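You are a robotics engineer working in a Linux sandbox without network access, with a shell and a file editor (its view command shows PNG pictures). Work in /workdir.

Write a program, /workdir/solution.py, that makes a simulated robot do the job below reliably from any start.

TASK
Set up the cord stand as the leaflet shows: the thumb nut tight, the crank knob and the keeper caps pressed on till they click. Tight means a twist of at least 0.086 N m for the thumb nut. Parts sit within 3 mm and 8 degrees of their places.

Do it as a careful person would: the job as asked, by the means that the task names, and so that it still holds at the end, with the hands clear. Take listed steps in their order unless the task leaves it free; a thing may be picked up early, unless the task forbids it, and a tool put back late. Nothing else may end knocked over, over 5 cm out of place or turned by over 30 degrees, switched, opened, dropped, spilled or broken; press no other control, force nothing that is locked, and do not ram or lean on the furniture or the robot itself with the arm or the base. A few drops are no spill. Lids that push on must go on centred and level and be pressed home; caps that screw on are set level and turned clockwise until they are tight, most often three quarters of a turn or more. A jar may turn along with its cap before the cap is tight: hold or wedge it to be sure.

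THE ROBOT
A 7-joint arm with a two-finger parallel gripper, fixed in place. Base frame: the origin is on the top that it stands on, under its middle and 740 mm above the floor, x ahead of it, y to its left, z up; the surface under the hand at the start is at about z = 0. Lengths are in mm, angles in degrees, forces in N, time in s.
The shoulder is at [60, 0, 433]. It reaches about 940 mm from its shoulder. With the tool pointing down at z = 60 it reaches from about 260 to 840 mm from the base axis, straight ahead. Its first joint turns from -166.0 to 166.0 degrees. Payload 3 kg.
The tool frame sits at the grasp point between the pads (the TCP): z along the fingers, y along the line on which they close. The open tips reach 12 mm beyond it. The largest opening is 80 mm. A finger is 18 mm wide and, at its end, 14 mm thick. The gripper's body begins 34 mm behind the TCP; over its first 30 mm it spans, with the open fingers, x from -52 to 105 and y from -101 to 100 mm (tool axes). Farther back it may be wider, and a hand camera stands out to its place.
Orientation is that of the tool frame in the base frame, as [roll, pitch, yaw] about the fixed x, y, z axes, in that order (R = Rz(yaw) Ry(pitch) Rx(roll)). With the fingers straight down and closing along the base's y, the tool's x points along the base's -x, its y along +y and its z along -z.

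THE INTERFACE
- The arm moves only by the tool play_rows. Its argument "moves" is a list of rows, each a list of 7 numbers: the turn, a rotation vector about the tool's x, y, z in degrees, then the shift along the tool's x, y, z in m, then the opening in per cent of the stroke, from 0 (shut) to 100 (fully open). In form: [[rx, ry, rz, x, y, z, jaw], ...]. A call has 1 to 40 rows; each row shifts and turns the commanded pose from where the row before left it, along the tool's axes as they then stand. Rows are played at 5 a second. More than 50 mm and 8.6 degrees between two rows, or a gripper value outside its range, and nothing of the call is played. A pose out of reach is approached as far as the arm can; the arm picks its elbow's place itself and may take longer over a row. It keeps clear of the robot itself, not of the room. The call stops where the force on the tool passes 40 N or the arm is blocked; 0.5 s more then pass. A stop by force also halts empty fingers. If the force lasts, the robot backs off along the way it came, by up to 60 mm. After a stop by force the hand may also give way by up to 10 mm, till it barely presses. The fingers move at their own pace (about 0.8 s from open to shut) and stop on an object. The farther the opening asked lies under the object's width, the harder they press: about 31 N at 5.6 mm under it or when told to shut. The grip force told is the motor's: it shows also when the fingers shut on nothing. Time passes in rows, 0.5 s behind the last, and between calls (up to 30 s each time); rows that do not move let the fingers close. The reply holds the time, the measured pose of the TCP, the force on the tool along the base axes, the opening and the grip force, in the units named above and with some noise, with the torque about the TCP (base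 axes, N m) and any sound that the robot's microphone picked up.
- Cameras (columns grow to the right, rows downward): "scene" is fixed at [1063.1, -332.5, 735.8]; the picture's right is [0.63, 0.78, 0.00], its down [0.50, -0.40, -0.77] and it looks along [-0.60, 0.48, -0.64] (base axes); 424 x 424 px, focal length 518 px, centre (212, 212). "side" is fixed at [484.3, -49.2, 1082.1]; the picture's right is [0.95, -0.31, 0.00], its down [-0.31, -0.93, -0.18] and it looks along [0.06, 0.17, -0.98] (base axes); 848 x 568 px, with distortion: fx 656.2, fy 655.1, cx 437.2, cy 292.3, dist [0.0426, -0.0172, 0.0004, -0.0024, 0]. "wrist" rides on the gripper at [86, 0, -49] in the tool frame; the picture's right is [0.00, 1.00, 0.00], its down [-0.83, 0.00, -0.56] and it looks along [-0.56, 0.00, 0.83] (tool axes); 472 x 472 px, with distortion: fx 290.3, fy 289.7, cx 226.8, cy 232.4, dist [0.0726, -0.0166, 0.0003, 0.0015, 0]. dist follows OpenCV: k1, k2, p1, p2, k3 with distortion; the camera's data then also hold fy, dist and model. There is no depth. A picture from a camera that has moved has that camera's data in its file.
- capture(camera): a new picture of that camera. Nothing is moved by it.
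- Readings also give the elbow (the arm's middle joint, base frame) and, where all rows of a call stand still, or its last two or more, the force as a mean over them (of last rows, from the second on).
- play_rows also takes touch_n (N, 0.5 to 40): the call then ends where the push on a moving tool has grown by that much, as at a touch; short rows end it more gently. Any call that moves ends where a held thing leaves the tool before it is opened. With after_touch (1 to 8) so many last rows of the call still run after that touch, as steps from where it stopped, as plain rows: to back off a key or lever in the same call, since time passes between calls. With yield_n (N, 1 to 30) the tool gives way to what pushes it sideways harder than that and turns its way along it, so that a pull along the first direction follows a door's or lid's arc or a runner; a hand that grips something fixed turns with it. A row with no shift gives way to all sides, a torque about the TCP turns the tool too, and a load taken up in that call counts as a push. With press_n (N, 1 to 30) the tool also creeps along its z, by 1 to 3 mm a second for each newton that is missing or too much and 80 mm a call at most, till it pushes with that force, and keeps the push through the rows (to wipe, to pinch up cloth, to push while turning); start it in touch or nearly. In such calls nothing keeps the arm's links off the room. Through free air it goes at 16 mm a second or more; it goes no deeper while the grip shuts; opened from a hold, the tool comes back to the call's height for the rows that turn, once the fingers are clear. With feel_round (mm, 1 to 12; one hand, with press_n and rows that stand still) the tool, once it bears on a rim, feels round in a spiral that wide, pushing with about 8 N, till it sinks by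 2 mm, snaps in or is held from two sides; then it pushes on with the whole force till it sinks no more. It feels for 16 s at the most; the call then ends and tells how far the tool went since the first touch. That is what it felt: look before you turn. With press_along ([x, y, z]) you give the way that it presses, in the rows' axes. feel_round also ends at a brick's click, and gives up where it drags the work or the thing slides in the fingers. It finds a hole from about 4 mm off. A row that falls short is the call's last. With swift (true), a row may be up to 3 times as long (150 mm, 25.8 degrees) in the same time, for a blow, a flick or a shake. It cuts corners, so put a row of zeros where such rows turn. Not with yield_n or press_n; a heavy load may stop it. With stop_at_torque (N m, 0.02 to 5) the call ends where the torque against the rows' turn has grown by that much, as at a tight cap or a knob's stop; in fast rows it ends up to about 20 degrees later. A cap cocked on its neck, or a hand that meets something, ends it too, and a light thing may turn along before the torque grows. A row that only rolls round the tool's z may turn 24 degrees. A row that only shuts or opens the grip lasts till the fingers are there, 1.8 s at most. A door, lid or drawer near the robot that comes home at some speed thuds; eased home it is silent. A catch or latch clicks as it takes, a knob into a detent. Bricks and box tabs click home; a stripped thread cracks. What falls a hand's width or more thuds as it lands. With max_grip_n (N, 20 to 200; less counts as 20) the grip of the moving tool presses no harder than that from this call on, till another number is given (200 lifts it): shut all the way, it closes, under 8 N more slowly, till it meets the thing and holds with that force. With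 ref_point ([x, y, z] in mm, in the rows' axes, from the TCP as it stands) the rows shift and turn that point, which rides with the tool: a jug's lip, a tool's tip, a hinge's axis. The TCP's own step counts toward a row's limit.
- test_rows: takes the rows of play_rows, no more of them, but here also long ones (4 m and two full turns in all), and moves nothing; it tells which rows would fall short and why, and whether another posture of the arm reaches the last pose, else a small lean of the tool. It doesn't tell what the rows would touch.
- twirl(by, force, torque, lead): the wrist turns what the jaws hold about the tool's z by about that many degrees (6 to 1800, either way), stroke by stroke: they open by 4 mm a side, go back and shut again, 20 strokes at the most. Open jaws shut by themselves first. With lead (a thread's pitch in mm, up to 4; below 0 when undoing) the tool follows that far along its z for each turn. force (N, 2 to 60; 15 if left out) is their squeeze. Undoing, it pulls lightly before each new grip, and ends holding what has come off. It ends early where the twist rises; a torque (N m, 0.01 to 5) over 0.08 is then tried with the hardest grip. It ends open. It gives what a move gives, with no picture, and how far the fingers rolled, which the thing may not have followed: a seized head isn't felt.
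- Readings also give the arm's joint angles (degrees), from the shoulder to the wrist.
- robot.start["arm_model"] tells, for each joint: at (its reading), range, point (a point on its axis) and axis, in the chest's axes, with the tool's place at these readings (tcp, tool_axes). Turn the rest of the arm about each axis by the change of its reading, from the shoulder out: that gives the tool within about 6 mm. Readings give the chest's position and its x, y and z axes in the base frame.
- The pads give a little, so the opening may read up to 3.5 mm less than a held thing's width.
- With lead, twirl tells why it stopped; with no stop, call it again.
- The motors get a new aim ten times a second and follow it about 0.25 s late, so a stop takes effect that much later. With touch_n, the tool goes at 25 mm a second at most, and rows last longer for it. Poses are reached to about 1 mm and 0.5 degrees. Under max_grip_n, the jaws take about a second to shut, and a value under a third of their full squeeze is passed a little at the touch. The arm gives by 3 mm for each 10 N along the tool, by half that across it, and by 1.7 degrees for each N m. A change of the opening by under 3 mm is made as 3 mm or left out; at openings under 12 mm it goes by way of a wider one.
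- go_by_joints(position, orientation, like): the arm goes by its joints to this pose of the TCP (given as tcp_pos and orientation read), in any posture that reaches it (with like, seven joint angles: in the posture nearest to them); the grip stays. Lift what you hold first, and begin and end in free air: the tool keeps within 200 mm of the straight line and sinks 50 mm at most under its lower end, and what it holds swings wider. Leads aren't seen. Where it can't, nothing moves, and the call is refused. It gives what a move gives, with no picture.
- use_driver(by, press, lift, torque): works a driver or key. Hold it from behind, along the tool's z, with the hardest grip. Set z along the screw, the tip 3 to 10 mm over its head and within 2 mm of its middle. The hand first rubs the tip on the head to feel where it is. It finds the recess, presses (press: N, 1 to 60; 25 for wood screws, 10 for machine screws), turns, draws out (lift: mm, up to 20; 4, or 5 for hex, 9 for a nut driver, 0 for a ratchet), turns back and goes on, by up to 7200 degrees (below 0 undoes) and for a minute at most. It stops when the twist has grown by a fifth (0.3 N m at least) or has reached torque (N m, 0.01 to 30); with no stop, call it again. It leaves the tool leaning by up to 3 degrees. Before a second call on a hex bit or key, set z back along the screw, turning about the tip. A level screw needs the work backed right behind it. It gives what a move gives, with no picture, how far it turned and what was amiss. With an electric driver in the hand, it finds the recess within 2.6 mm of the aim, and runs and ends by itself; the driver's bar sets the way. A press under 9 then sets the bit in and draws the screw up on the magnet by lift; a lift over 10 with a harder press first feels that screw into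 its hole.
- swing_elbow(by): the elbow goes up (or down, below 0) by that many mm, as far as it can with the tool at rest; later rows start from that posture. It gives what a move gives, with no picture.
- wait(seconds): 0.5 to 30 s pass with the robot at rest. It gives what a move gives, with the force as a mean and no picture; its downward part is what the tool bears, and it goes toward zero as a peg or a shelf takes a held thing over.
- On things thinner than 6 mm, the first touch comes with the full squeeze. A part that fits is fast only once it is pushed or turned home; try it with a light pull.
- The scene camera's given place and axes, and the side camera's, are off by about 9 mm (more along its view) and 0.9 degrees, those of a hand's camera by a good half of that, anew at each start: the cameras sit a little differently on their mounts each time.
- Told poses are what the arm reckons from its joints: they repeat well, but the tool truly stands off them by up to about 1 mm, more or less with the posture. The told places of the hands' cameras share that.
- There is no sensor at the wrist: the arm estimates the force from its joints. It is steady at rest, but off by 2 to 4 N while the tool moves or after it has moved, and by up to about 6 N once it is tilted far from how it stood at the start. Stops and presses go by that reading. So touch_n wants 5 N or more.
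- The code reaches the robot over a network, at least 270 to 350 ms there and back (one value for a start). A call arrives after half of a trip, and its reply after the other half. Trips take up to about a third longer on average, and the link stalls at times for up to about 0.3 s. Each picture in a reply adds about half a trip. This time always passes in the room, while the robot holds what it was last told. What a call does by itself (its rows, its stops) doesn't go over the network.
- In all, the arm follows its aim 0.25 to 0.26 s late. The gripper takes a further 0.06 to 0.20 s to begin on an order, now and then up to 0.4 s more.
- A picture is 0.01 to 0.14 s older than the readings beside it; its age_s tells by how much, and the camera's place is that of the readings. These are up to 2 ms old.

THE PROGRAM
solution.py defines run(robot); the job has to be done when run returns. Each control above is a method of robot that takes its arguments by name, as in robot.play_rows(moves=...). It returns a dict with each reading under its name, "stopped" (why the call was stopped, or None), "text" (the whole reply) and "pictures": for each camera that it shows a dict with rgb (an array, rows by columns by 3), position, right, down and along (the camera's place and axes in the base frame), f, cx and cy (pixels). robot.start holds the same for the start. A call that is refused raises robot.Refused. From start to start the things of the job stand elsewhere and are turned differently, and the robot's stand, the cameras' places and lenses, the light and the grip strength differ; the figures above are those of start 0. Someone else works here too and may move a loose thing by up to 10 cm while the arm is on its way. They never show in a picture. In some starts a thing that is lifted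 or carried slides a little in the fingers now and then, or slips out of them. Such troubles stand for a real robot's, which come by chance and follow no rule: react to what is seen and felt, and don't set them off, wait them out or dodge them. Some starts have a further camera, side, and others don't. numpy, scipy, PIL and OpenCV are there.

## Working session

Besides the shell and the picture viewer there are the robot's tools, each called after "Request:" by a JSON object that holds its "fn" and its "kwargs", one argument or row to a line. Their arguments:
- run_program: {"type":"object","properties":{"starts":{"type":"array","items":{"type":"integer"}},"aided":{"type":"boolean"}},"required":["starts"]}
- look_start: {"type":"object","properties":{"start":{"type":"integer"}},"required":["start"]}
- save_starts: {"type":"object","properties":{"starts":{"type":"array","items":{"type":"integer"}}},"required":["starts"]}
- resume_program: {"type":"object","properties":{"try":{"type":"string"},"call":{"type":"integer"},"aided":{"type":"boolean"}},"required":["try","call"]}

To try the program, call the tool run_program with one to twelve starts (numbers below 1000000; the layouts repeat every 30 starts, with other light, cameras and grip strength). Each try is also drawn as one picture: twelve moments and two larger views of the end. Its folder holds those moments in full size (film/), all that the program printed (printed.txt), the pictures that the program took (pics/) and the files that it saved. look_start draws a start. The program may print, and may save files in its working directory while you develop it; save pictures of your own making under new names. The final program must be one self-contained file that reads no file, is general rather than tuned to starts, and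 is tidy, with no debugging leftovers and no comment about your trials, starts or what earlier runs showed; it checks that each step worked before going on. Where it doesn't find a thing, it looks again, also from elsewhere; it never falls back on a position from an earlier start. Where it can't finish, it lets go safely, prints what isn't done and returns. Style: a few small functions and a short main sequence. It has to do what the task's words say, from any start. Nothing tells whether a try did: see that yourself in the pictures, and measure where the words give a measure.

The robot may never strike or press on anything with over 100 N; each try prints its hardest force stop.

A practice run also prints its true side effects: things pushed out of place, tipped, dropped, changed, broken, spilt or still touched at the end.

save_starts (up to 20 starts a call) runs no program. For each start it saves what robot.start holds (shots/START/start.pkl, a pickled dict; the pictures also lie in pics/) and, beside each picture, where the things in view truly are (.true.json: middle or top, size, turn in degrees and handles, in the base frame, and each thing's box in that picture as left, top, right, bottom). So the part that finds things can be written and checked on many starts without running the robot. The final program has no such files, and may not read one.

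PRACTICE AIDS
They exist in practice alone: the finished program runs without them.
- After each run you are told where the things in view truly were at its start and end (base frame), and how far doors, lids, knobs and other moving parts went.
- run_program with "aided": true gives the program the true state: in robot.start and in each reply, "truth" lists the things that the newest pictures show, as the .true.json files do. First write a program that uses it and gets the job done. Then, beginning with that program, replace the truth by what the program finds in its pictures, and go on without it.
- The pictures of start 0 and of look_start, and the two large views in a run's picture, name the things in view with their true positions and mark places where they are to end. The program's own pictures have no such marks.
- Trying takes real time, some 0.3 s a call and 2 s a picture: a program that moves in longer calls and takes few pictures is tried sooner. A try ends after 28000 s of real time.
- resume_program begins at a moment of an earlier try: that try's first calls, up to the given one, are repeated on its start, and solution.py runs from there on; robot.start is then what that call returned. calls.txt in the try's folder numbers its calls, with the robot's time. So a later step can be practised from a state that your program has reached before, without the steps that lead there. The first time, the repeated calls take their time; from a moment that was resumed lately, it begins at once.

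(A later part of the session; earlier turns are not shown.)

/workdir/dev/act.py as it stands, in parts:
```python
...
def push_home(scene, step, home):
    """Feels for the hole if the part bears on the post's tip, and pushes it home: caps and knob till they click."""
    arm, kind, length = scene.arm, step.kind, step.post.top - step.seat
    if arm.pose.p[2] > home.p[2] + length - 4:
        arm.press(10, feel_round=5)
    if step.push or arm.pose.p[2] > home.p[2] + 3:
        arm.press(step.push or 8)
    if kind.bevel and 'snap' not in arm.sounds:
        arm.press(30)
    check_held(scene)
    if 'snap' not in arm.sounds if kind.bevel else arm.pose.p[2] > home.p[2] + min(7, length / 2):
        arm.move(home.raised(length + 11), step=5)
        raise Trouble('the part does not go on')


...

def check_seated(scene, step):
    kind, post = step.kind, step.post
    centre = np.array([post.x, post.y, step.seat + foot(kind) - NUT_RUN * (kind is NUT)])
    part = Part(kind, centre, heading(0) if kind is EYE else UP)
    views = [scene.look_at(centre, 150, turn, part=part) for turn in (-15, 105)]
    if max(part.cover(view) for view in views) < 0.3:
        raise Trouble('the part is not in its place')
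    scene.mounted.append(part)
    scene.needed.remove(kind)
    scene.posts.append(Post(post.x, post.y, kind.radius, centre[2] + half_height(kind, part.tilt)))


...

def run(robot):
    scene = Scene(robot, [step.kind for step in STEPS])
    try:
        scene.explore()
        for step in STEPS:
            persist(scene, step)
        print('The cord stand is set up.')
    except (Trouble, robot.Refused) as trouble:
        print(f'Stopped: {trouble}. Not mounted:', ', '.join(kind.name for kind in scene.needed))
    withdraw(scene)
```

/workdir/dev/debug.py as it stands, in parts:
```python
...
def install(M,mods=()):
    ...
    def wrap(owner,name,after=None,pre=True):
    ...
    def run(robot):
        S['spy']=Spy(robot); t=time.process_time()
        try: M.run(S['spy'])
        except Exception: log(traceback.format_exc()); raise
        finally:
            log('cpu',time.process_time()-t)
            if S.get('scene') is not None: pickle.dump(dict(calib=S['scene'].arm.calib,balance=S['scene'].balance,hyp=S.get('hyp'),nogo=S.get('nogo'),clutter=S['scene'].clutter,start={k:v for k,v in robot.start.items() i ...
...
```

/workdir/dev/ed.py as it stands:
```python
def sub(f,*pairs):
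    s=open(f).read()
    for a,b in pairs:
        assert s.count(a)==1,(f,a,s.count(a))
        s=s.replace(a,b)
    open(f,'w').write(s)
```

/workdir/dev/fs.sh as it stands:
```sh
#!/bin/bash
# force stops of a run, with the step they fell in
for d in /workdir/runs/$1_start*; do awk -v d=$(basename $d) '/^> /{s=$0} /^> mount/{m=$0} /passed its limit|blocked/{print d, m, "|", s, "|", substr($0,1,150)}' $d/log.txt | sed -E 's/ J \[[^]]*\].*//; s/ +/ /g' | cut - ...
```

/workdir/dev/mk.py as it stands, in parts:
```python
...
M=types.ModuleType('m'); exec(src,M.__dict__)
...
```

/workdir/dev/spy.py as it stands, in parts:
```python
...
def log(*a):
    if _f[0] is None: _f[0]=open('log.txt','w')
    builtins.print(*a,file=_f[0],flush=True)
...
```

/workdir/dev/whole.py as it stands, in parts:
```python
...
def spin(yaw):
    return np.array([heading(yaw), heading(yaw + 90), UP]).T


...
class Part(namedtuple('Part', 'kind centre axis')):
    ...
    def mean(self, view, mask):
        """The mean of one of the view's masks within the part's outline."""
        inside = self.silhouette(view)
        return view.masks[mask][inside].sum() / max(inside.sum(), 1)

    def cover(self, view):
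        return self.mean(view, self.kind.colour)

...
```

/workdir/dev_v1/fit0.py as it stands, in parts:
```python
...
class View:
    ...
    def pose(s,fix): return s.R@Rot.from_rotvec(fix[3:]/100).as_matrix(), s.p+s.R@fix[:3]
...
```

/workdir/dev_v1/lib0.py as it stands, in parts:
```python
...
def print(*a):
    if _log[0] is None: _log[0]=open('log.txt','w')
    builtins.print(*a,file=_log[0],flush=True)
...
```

View /workdir/runs/064_start249/film.png

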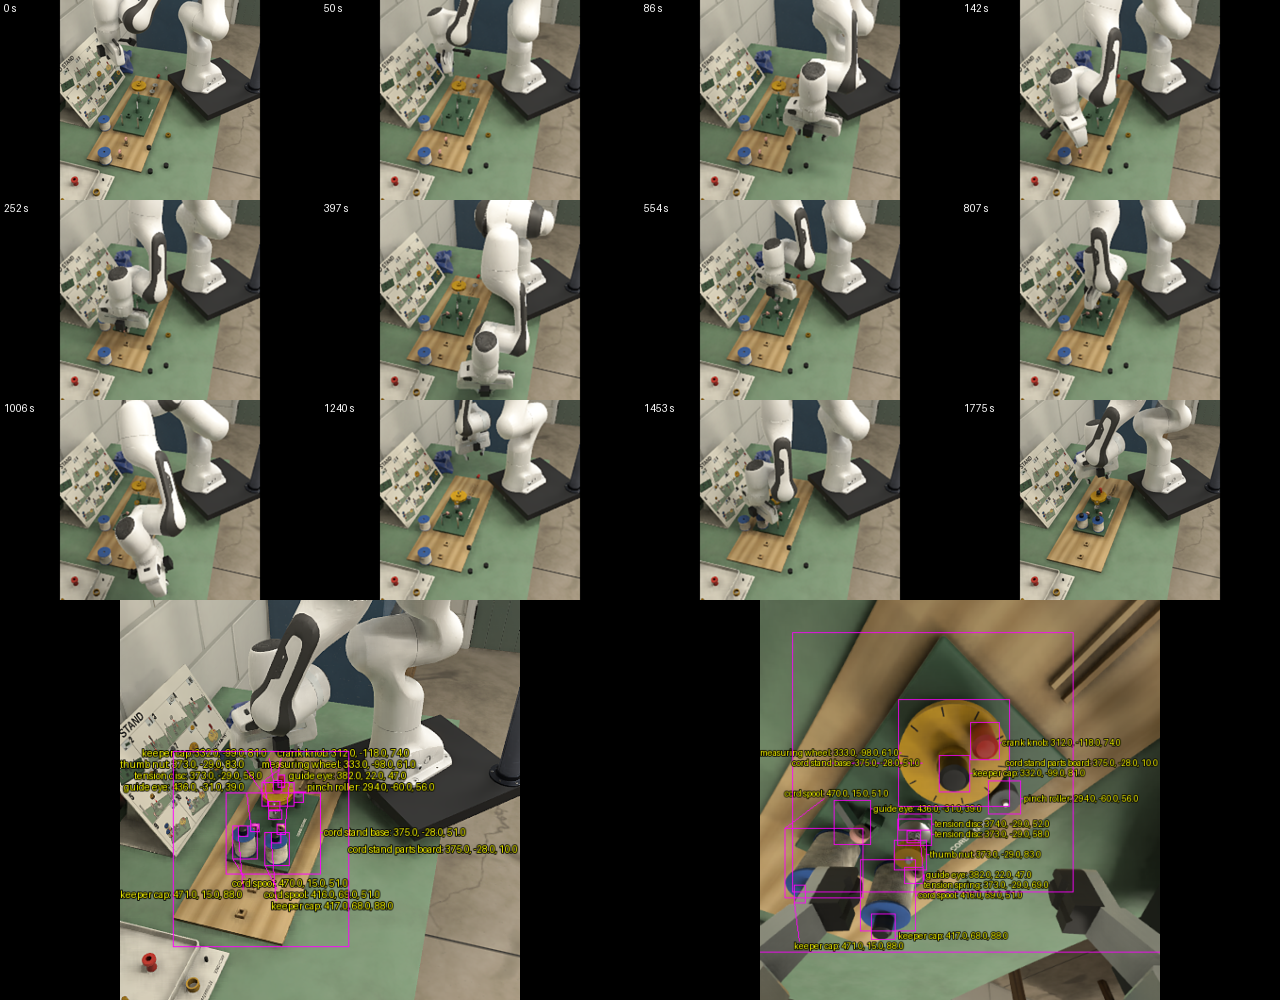

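```bash
cd /workdir && grep -m1 "#120 " runs/064_start249/log.txt | cut -c200-900; cd dev; cat > t_seat.py <<'E'
import re,glob,collections,numpy as np,sys
S=collections.defaultdict(list); F=[]
for f in sorted(glob.glob('/workdir/runs/0[4-9]*/log.txt')):
    L=open(f).read().split('\n')
    for i,l in enumerate(L):
        if l.startswith('> check_seated'):
            j=i+1
            while j<len(L) and not L[j].startswith(('> mount','cpu','! ')): j+=1
            c=[x for x in L[i:j] if x.startswith('  cover')][-2:]
            if len(c)==2 and 'truth d' in c[1]:
                v=[float(x.split()[1]) for x in c]
                d=np.array(re.search(r'd=\[([^]]*)\]',c[1]).group(1).split(),float); t=re.search(r'tilt (\w+)',c[1]).group(1)
                S[l[16:].split(' [')[0]].append((min(v),max(v),np.hypot(*d[:2]),d[2],t,f.split('/')[3]))
        if "'feel_round'" in l:
            k=max(n for n in range(i) if L[n].startswith('> push_home'))
            F.append((f.split('/')[3],L[k][13:35],re.sub(r".*\] \['",'',l)[:260]))
for k,v in S.items():
    a=np.array([x[:4] for x in v]); print(k,len(v),'min',np.percentile(a[:,0],[0,1,5,50]).round(2),'max',np.percentile(a[:,1],[0,1,5,50]).round(2),'bad',[x for x in v if x[2]>3 or x[4] not in('0','1','2','3','4')][:3])
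for x in F[-30:]: print(x)
print(len(F))
E
timeout 200 python3 t_seat.py
```

```text
 33, -8, -73] ['the tool went since the first touch: [7.4, -2.0, -18.7]']
guide eye 23 195 min [0.14 0.32 0.68 0.76] max [0.43 0.56 0.8  0.84] bad [(0.24, 0.45, np.float64(6.441273166075167), np.float64(-14.0), '0', '046_start101'), (0.14, 0.43, np.float64(7.117583859709698), np.float64(-14.0), '0', '046_start101'), (0.32, 0.57, np.float64(17.006469357276952), np.float64(-22.0), '54', '064_start249')]
tension disc 49 97 min [0.65 0.89 0.91 0.94] max [0.69 0.91 0.92 0.97] bad [(0.93, 0.96, np.float64(0.7810249675906654), np.float64(0.0), '180', '045_start69'), (0.65, 0.69, np.float64(7.03420215802759), np.float64(0.0), '0', '046_start101')]
tension disc 55 95 min [0.91 0.91 0.92 0.94] max [0.92 0.93 0.93 0.97] bad []
spring 61 95 min [0.94 0.94 0.94 0.97] max [0.94 0.95 0.96 0.98] bad [(0.98, 0.99, np.float64(1.746424919657298), np.float64(0.0), '180', '044_start67'), (0.97, 0.99, np.float64(0.5385164807134504), np.float64(0.0), '180', '045_start62'), (0.97, 0.99, np.float64(0.5385164807134504), np.float64(0.0), '180', '045_start68')]
thumb nut 83 91 min [0.79 0.79 0.8  0.87] max [0.81 0.82 0.83 0.9 ] bad []
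pinch roller 49 90 min [0.84 0.85 0.86 0.9 ] max [0.89 0.89 0.9  0.92] bad [(0.92, 0.92, np.float64(0.223606797749979), np.float64(0.0), '180', '045_start69'), (0.9, 0.92, np.float64(0.9219544457292888), np.float64(0.0), '180', '061_start305'), (0.91, 0.92, np.float64(0.5385164807134504), np.float64(0.0), '180', '064_start245')]
measuring wheel 49 92 min [0.82 0.84 0.88 0.96] max [0.97 0.97 0.97 0.98] bad []
crank knob 61 90 min [0.29 0.31 0.36 0.46] max [0.49 0.5  0.57 0.64] bad [(0.46, 0.49, np.float64(5.197114584074513), np.float64(0.0), '0', '044_start66'), (0.33, 0.57, np.float64(5.692099788303083), np.float64(0.0), '0', '045_start73'), (0.32, 0.5, np.float64(3.8639358172723313), np.float64(0.0), '0', '046_start105')]
cord spool 23 170 min [0.91 0.91 0.92 0.95] max [0.91 0.92 0.93 0.96] bad [(0.93, 0.94, np.float64(1.104536101718726), np.float64(0.5), '180', '042_start52'), (0.92, 0.94, np.float64(0.7071067811865475), np.float64(0.5), '180', '044_start70'), (0.91, 0.91, np.float64(0.9219544457292886), np.float64(0.5), '180', '045_start62')]
keeper cap 80 166 min [0.5  0.52 0.56 0.61] max [0.6  0.6  0.61 0.63] bad []
keeper cap 73 81 min [0.39 0.41 0.42 0.46] max [0.45 0.47 0.47 0.55] bad []
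('051_start146', 'guide eye 23 P([-40.  ', "the tool went since the first touch: [-0.7, 0.0, -13.7]', 'stopped in row 10: it sank and bears again, or is held from two sides; the commanded pose is now the measured one']")
('051_start147', 'guide eye 23 P([-40. -', "the tool went since the first touch: [1.8, -0.5, -0.3]', 'stopped in row 10: it sank and bears again, or is held from two sides; the commanded pose is now the measured one']")
('051_start148', 'guide eye 23 P([-40.  ', "the tool went since the first touch: [-1.6, -1.1, 0.0]', 'stopped in row 10: it sank and bears again, or is held from two sides; the commanded pose is now the measured one']")
('051_start148', 'guide eye 23 P([-40. -', "the tool went since the first touch: [-0.9, 0.3, -13.3]', 'stopped in row 10: it sank and bears again, or is held from two sides; the commanded pose is now the measured one']")
('052_start166', 'guide eye 23 P([-40.  ', "the tool went since the first touch: [-1.0, 0.8, -2.1]']")
('052_start167', 'guide eye 23 P([-40. -', "the tool went since the first touch: [-0.6, 0.9, -14.5]', 'stopped in row 10: it sank and bears again, or is held from two sides; the commanded pose is now the measured one']")
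('052_start167', 'tension disc 49 P([ 2.', "the tool went since the first touch: [-1.7, 1.0, -44.4]', 'stopped in row 10: it sank and bears again, or is held from two sides; the commanded pose is now the measured one']")
('052_start167', 'tension disc 55 P([ 2.', "the tool went since the first touch: [-0.5, 0.9, -38.2]', 'stopped in row 10: it sank and bears again, or is held from two sides; the commanded pose is now the measured one']")
('052_start167', 'pinch roller 49 P([ 80', "the tool went since the first touch: [-0.6, 0.2, -16.8]', 'stopped in row 10: it sank and bears again, or is held from two sides; the commanded pose is now the measured one']")
('061_start201', 'thumb nut 83 P([ 2.   ', "the tool went since the first touch: [0.4, 0.3, -10.3]', 'stopped in row 10: it sank and bears again, or is held from two sides; the commanded pose is now the measured one']")
('061_start316', 'guide eye 23 P([-40. -', "the tool went since the first touch: [-0.3, 0.8, -13.9]', 'stopped in row 10: it sank and bears again, or is held from two sides; the commanded pose is now the measured one']")
('062_start210', 'guide eye 23 P([-40. -', "the tool went since the first touch: [-1.4, -1.0, 0.1]', 'stopped in row 10: it sank and bears again, or is held from two sides; the commanded pose is now the measured one']")
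('062_start210', 'measuring wheel 49 P([', "the tool went since the first touch: [-0.3, -0.2, -33.1]', 'stopped in row 10: it sank and bears again, or is held from two sides; the commanded pose is now the measured one']")
('062_start211', 'guide eye 23 P([-40.  ', "the tool went since the first touch: [-1.2, 0.6, 0.1]', 'stopped in row 10: it sank and bears again, or is held from two sides; the commanded pose is now the measured one']")
('062_start211', 'guide eye 23 P([-40. -', "the tool went since the first touch: [0.5, -0.1, -13.3]', 'stopped in row 10: it sank and bears again, or is held from two sides; the commanded pose is now the measured one']")
('062_start222', 'pinch roller 49 P([ 80', "the tool went since the first touch: [-0.5, -0.8, 0.0]', 'stopped in row 10: it sank and bears again, or is held from two sides; the commanded pose is now the measured one']")
('062_start306', 'pinch roller 49 P([ 80', "the tool went since the first touch: [0.9, -0.7, -18.0]', 'stopped in row 10: it sank and bears again, or is held from two sides; the commanded pose is now the measured one']")
('062_start327', 'guide eye 23 P([-40.  ', "the tool went since the first touch: [-0.3, -0.2, -13.4]', 'stopped in row 10: it sank and bears again, or is held from two sides; the commanded pose is now the measured one']")
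('062_start327', 'guide eye 23 P([-40. -', "the tool went since the first touch: [0.1, 0.2, -13.2]', 'stopped in row 10: it sank and bears again, or is held from two sides; the commanded pose is now the measured one']")
('062_start327', 'tension disc 55 P([ 2.', "the tool went since the first touch: [-1.0, 0.3, -37.6]', 'stopped in row 10: it sank and bears again, or is held from two sides; the commanded pose is now the measured one']")
('062_start327', 'thumb nut 83 P([ 2.   ', "the tool went since the first touch: [-1.5, -0.7, -0.1]']")
('064_start242', 'tension disc 55 P([ 2.', "the tool went since the first touch: [-0.8, -0.3, -37.4]', 'stopped in row 10: it sank and bears again, or is held from two sides; the commanded pose is now the measured one']")
('064_start245', 'guide eye 23 P([-40. -', "the tool went since the first touch: [-0.7, 0.4, -13.9]', 'stopped in row 10: it sank and bears again, or is held from two sides; the commanded pose is now the measured one']")
('064_start246', 'guide eye 23 P([-40.  ', "the tool went since the first touch: [0.1, 0.2, -13.3]', 'stopped in row 10: it sank and bears again, or is held from two sides; the commanded pose is now the measured one']")
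('064_start248', 'thumb nut 83 P([ 2.   ', "the tool went since the first touch: [0.0, 0.1, -0.1]', 'stopped in row 10: it sank and bears again, or is held from two sides; the commanded pose is now the measured one']")
('064_start249', 'guide eye 23 P([-40.  ', "the tool went since the first touch: [7.4, -2.0, -18.7]']")
('064_start249', 'crank knob 61 P([108. ', "the tool went since the first touch: [-1.1, 3.6, 0.0]', 'stopped in row 10: it sank and bears again, or is held from two sides; the commanded pose is now the measured one']")
('064_start250', 'guide eye 23 P([-40.  ', "the tool went since the first touch: [-1.9, -1.3, 0.0]', 'stopped in row 10: it sank and bears again, or is held from two sides; the commanded pose is now the measured one']")
('064_start250', 'keeper cap 80 P([-98. ', "the tool went since the first touch: [-0.4, -0.4, -1.0]', 'heard: snap', 'stopped in row 10: it sank and bears again, or is held from two sides; the commanded pose is now the measured one']")
('064_start250', 'keeper cap 73 P([80.  ', "the tool went since the first touch: [-1.0, -0.3, -9.2]', 'heard: snap', 'stopped in row 10: it sank and bears again, or is held from two sides; the commanded pose is now the measured one']")
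66
```

```bash
cd /workdir/dev && cat spy.py | head -40; python3 - <<'E'
import re
s=open('t_seat.py').read()
s=s[:s.index('for k,v in S.items()')]+'''for k,v in S.items(): print(k,[(x[0],x[1],x[5][4:]) for x in sorted(v)[:6]])
'''
open('t_seat.py','w').write(s)
E
timeout 200 python3 t_seat.py
```

```text
"""development wrapper: logs calls, stores pictures"""
import pickle,builtins,numpy as np,time,traceback
np.set_printoptions(precision=1,suppress=True,linewidth=200)
_f=[None]
def log(*a):
    if _f[0] is None: _f[0]=open('log.txt','w')
    builtins.print(*a,file=_f[0],flush=True)
SKIP=('time','tcp_pos','orientation','force','ft_torque','finger_gap','gripper_force','joint angles','elbow','chest position','chest axes',"joints allow a turn about the tool's z of",'mean force')
class Spy:
    def __init__(s,robot,verbose=True):
        s._r=robot; s.start=robot.start; s.Refused=robot.Refused; s.n=0; s.last=robot.start; s.verbose=verbose; s.truth=robot.start.get('truth'); s.tests=0
    def __getattr__(s,name):
        f=getattr(s._r,name)
        def call(**kw):
            r=f(**kw); s.n+=1
            if 'truth' in r and r['truth']: s.truth=r['truth']
            if name=='test_rows':
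                s.tests+=1
                if r.get('would fall short') and s.verbose: log('      test:',r['text'][:130].replace('\n',' | '))
            elif name!='capture':
                s.last=r
                if 'heard' in r['text'] and not s.__dict__.get('hk'): s.hk=1; log('KEYS',{k:v for k,v in r.items() if 'hear' in k})
                ex=[l.replace("the force on the tool changed by as much as was asked; the commanded pose now lies on the row's line, as far along as the tool got",'TOUCH')[:260] for l in r['text'].split('\n') if l.split(':')[0] not in SKIP]
                if s.verbose: log(f'   #{s.n}',name,len(kw.get('moves',[])),{k:v for k,v in kw.items() if k not in('moves','position','orientation','like')} or '',f"t={r['time']:.0f}",r['tcp_pos'],'F',r['force'],'gap',r['finger_gap'],r['gripper_force'],'J',[round(j) for j in r['joint angles']],ex or '')
            return r
        return call
guide eye 23 [(0.14, 0.43, 'start101'), (0.24, 0.45, 'start101'), (0.32, 0.57, 'start249'), (0.55, 0.78, 'start154'), (0.56, 0.76, 'start154'), (0.65, 0.75, 'start249')]
tension disc 49 [(0.65, 0.69, 'start101'), (0.9, 0.93, 'start63'), (0.91, 0.92, 'start239'), (0.91, 0.92, 'start255'), (0.91, 0.93, 'start147'), (0.91, 0.93, 'start237')]
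tension disc 55 [(0.91, 0.92, 'start63'), (0.91, 0.93, 'start239'), (0.91, 0.94, 'start255'), (0.92, 0.93, 'start79'), (0.92, 0.93, 'start149'), (0.92, 0.94, 'start107')]
spring 61 [(0.94, 0.94, 'start149'), (0.94, 0.96, 'start149'), (0.94, 0.97, 'start144'), (0.94, 0.97, 'start239'), (0.94, 0.99, 'start306'), (0.94, 0.99, 'start147')]
thumb nut 83 [(0.79, 0.81, 'start70'), (0.79, 0.83, 'start97'), (0.8, 0.82, 'start62'), (0.8, 0.83, 'start105'), (0.8, 0.83, 'start100'), (0.81, 0.82, 'start92')]
pinch roller 49 [(0.84, 0.9, 'start237'), (0.85, 0.91, 'start79'), (0.86, 0.9, 'start102'), (0.86, 0.9, 'start149'), (0.86, 0.91, 'start107'), (0.86, 0.92, 'start239')]
measuring wheel 49 [(0.82, 0.98, 'start222'), (0.84, 0.98, 'start140'), (0.85, 0.97, 'start247'), (0.87, 0.98, 'start306'), (0.87, 0.98, 'start146'), (0.88, 0.98, 'start306')]
crank knob 61 [(0.29, 0.59, 'start102'), (0.31, 0.63, 'start334'), (0.32, 0.5, 'start105'), (0.33, 0.57, 'start73'), (0.35, 0.68, 'start222'), (0.37, 0.62, 'start62')]
cord spool 23 [(0.91, 0.91, 'start62'), (0.91, 0.92, 'start68'), (0.91, 0.92, 'start70'), (0.92, 0.92, 'start69'), (0.92, 0.92, 'start79'), (0.92, 0.92, 'start66')]
keeper cap 80 [(0.5, 0.63, 'start222'), (0.52, 0.62, 'start132'), (0.52, 0.64, 'start242'), (0.53, 0.62, 'start146'), (0.54, 0.63, 'start244'), (0.56, 0.6, 'start139')]
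keeper cap 73 [(0.39, 0.45, 'start201'), (0.41, 0.52, 'start239'), (0.42, 0.49, 'start70'), (0.42, 0.53, 'start237'), (0.42, 0.54, 'start167'), (0.42, 0.55, 'start139')]
```

```bash
cd /workdir/dev && python3 - <<'E'
from ed import sub
sub('act.py',("""    if 'snap' not in arm.sounds if kind.bevel else arm.pose.p[2] > home.p[2] + min(7, length / 2):
""","""    x, y, z = arm.pose.p - home.p
    if 'snap' not in arm.sounds if kind.bevel else np.hypot(x, y) > 5 or z > min(7, length / 2):
"""),("""def check_seated(scene, step):
""",'''def check_seated(scene, step):
    """Looks from two sides whether the part's colour fills its outline; the glossy caps and knob show less of theirs."""
'''),("""    if max(part.cover(view) for view in views) < 0.3:
""","""    if np.mean([part.cover(view) for view in views]) < (0.25 if kind.bevel else 0.55):
"""))
sub('debug.py',("""        try: M.run(S['spy'])
""","""        try:
            M.run(S['spy'])
            if 'truth' in robot.start: endcheck()
"""),("""    def run(robot):
""","""    def endcheck():
        T=[]
        for cam in 'wrist','scene','side':
            try: T+=S['spy'].capture(camera=cam).get('truth') or []
            except Exception: pass
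        base=[t for t in T if t['name']=='cord stand base']
        want=[('eye',-40,30,47),('eye',-40,-30,47),('disc',2,0,52),('disc',2,0,58),('spring',2,0,69),('nut',2,0,83),('roller',80,-34,56),('wheel',80,20,61),('knob',108,20,74),('spool',-98,38,51),('spool',-98,-38,51),('cap',-98,38,88),('cap',-98,-38,88),('cap',80,20,81)]
        out=[]; worst=0
        for n,*p in want:
            c=[(np.linalg.norm((np.array(t['centre'])-[*base[0]['centre'][:2],0])@M.spin(base[0]['yaw'])-p),t) for t in T if t['name'].endswith(n)]
            d,t=min(c,key=lambda x:x[0],default=(99,{}))
            yaw=abs(M.wrap(2*(t.get('yaw',0)-base[0]['yaw'])))/2 if n in('eye','wheel') else 0
            if d>2.8 or 5<t.get('tilt',0)<175 or yaw>5.5: out.append(f"{n} d{d:.1f} t{t.get('tilt')} y{yaw:.0f}")
        print('CHECK',out or 'ok'); log('CHECK',out or 'ok')
    def run(robot):
"""))
E
python3 mk.py dev; ./fs.sh 064
```

```text
undefined: set() lines 1338 longest 126
eye [(0, 0, 0, 44, 8), (51, 50, -40, 40, 18), (44, 50, -32, 45, 8)]
064_start241 > mount keeper cap 80 [call 676] | > push_home keeper cap 80 P([-98. -38. 93.5] y30 l0) [call 722] | #724 play_rows 1 t=1401 [246.6, -356.5, 90.1] F [0.2, 0.8, -0.6] gap 28.6 0.0
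```

```bash
cd /workdir && grep -B8 -A2 "#724 " runs/064_start241/log.txt | cut -c1-330; grep -h "push_home  keeper cap 80" -A2 runs/064_start24[0-5]/log.txt | cut -c1-200 | head -24
```

```text
> lower  keeper cap 80 13.50 [0 15 30 45 60 75] [call 717]
   #718 play_rows 4  t=1388 [279.7, -156.5, 54.0] F [1.0, -0.1, 0.4] gap 19.4 21.5 J [-52, 37, 23, 165, 35, -24, 23] 
   #719 play_rows 13  t=1392 [246.0, -356.5, 115.6] F [-0.1, 0.3, -0.7] gap 19.4 21.2 J [-55, 22, -4, 152, 15, 6, -13] 
  carry True P([-98.  -38.  115.5] y30 l0) d402 rel2 [-55.0, 22.0, -4.0, 152.0, 15.0, 6.0, -13.0] 
   #721 play_rows 13 {'touch_n': 8} t=1395 [246.6, -356.4, 100.1] F [0.0, -0.1, -0.3] gap 19.4 21.1 J [-57, 25, -2, 151, 16, 4, -14] 
   #722 play_rows 3 {'touch_n': 8} t=1397 [246.4, -356.5, 93.9] F [-0.5, -0.3, -0.7] gap 19.4 20.7 J [-57, 26, -2, 151, 16, 3, -14] 
> push_home  keeper cap 80 P([-98.  -38.   93.5] y30 l0) [call 722]
   #723 play_rows 10 {'press_n': 22, 'press_along': [0.0, 0.0, 1.0]} t=1400 [246.6, -356.7, 90.0] F [-1.2, 4.5, 22.5] gap 19.4 21.0 J [-58, 27, -2, 150, 16, 3, -14] ['heard: snap']
   #724 play_rows 1  t=1401 [246.6, -356.5, 90.1] F [0.2, 0.8, -0.6] gap 28.6 0.0 J [-57, 27, -2, 150, 15, 3, -14] ['stops so far: 1, the hardest at 40 N', 'stopped in row 1: the force on the tool passed its limit at 40 N (the readings are from after the stop); the commanded pose is now the measured one']
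   #725 play_rows 6  t=1403 [246.5, -355.8, 170.2] F [0.9, -0.8, -0.9] gap 32.5 0.2 J [-49, 11, -12, 155, 8, 15, -9] ['stops so far: 1, the hardest at 40 N']
> check_seated  keeper cap 80 [call 725]
> push_home  keeper cap 80 P([-98.   38.   93.5] y105 l0) [call 844]
   #845 play_rows 10 {'press_n': 22, 'press_along': [0.0, 0.0, 1.0]} t=1678 [407.5, 272.4, 93.7] F [-4.3, -6.1, 20.5] gap 19.2 42.2 J [35, 29, 2, 144, -5, 7, -63] ['heard: snap']
   #846 play_rows 1  t=1680 [407.5, 272.4, 93.7] F [-0.5, -0.2, -0.3] gap 32.2 0.1 J [35, 29, 2, 144, -5, 7, -63] 
--
> push_home  keeper cap 80 P([-98.  -38.   93.5] y30 l0) [call 923]
   #924 play_rows 10 {'press_n': 22, 'press_along': [0.0, 0.0, 1.0]} t=1830 [407.7, 197.3, 93.6] F [-5.7, -2.3, 21.7] gap 18.5 42.3 J [28, 26, 0, 152, -5, 2, 3] ['heard: snap']
   #925 play_rows 1  t=1832 [407.6, 197.2, 93.5] F [-1.5, -0.8, -1.0] gap 31.4 0.0 J [28, 26, 0, 152, -5, 2, 3] 
--
> push_home  keeper cap 80 P([-98.   38.   93.5] y90 l0) [call 662]
   #663 play_rows 10 {'press_n': 22, 'press_along': [-0.0017453496322708257, 0.0, 0.9999984768761706]} t=1290 [322.3, -357.0, 93.7] F [-2.7, 6.6, 20.9] gap 18.8 20.8 J [-56, 29, 1, 144, -5, 7, -50] ['
   #664 play_rows 1  t=1292 [322.2, -357.0, 93.6] F [0.5, 1.7, -0.6] gap 31.8 0.0 J [-56, 29, 2, 144, -5, 7, -50] 
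--
> push_home  keeper cap 80 P([-98.  -38.   93.5] y30 l0) [call 722]
   #723 play_rows 10 {'press_n': 22, 'press_along': [0.0, 0.0, 1.0]} t=1400 [246.6, -356.7, 90.0] F [-1.2, 4.5, 22.5] gap 19.4 21.0 J [-58, 27, -2, 150, 16, 3, -14] ['heard: snap']
   #724 play_rows 1  t=1401 [246.6, -356.5, 90.1] F [0.2, 0.8, -0.6] gap 28.6 0.0 J [-57, 27, -2, 150, 15, 3, -14] ['stops so far: 1, the hardest at 40 N', 'stopped in row 1: the force on the tool pas
--
> push_home  keeper cap 80 P([-98.   38.   93.5] y-165 l0) [call 770]
   #771 play_rows 10 {'press_n': 22, 'press_along': [0.0, 0.0, 1.0]} t=1519 [612.4, 226.1, 92.7] F [-11.1, -3.9, 22.0] gap 19.0 41.2 J [24, 42, -1, 113, 2, 25, -39] ['heard: snap']
   #772 play_rows 1  t=1521 [612.4, 226.1, 92.7] F [0.0, 0.6, -0.9] gap 32.0 0.1 J [24, 42, -1, 113, 2, 25, -39] 
--
> push_home  keeper cap 80 P([-98.  -38.   93.5] y-165 l0) [call 813]
   #814 play_rows 10 {'press_n': 22, 'press_along': [0.0, 0.0, 1.0]} t=1595 [559.2, 280.7, 93.1] F [-6.6, -2.8, 23.7] gap 19.2 40.7 J [15, 40, 12, 118, -21, 24, -16] ['heard: snap']
   #815 play_rows 1  t=1597 [559.2, 280.7, 93.1] F [1.2, 0.9, 0.2] gap 32.2 0.1 J [15, 40, 12, 118, -21, 24, -16] 
--
```

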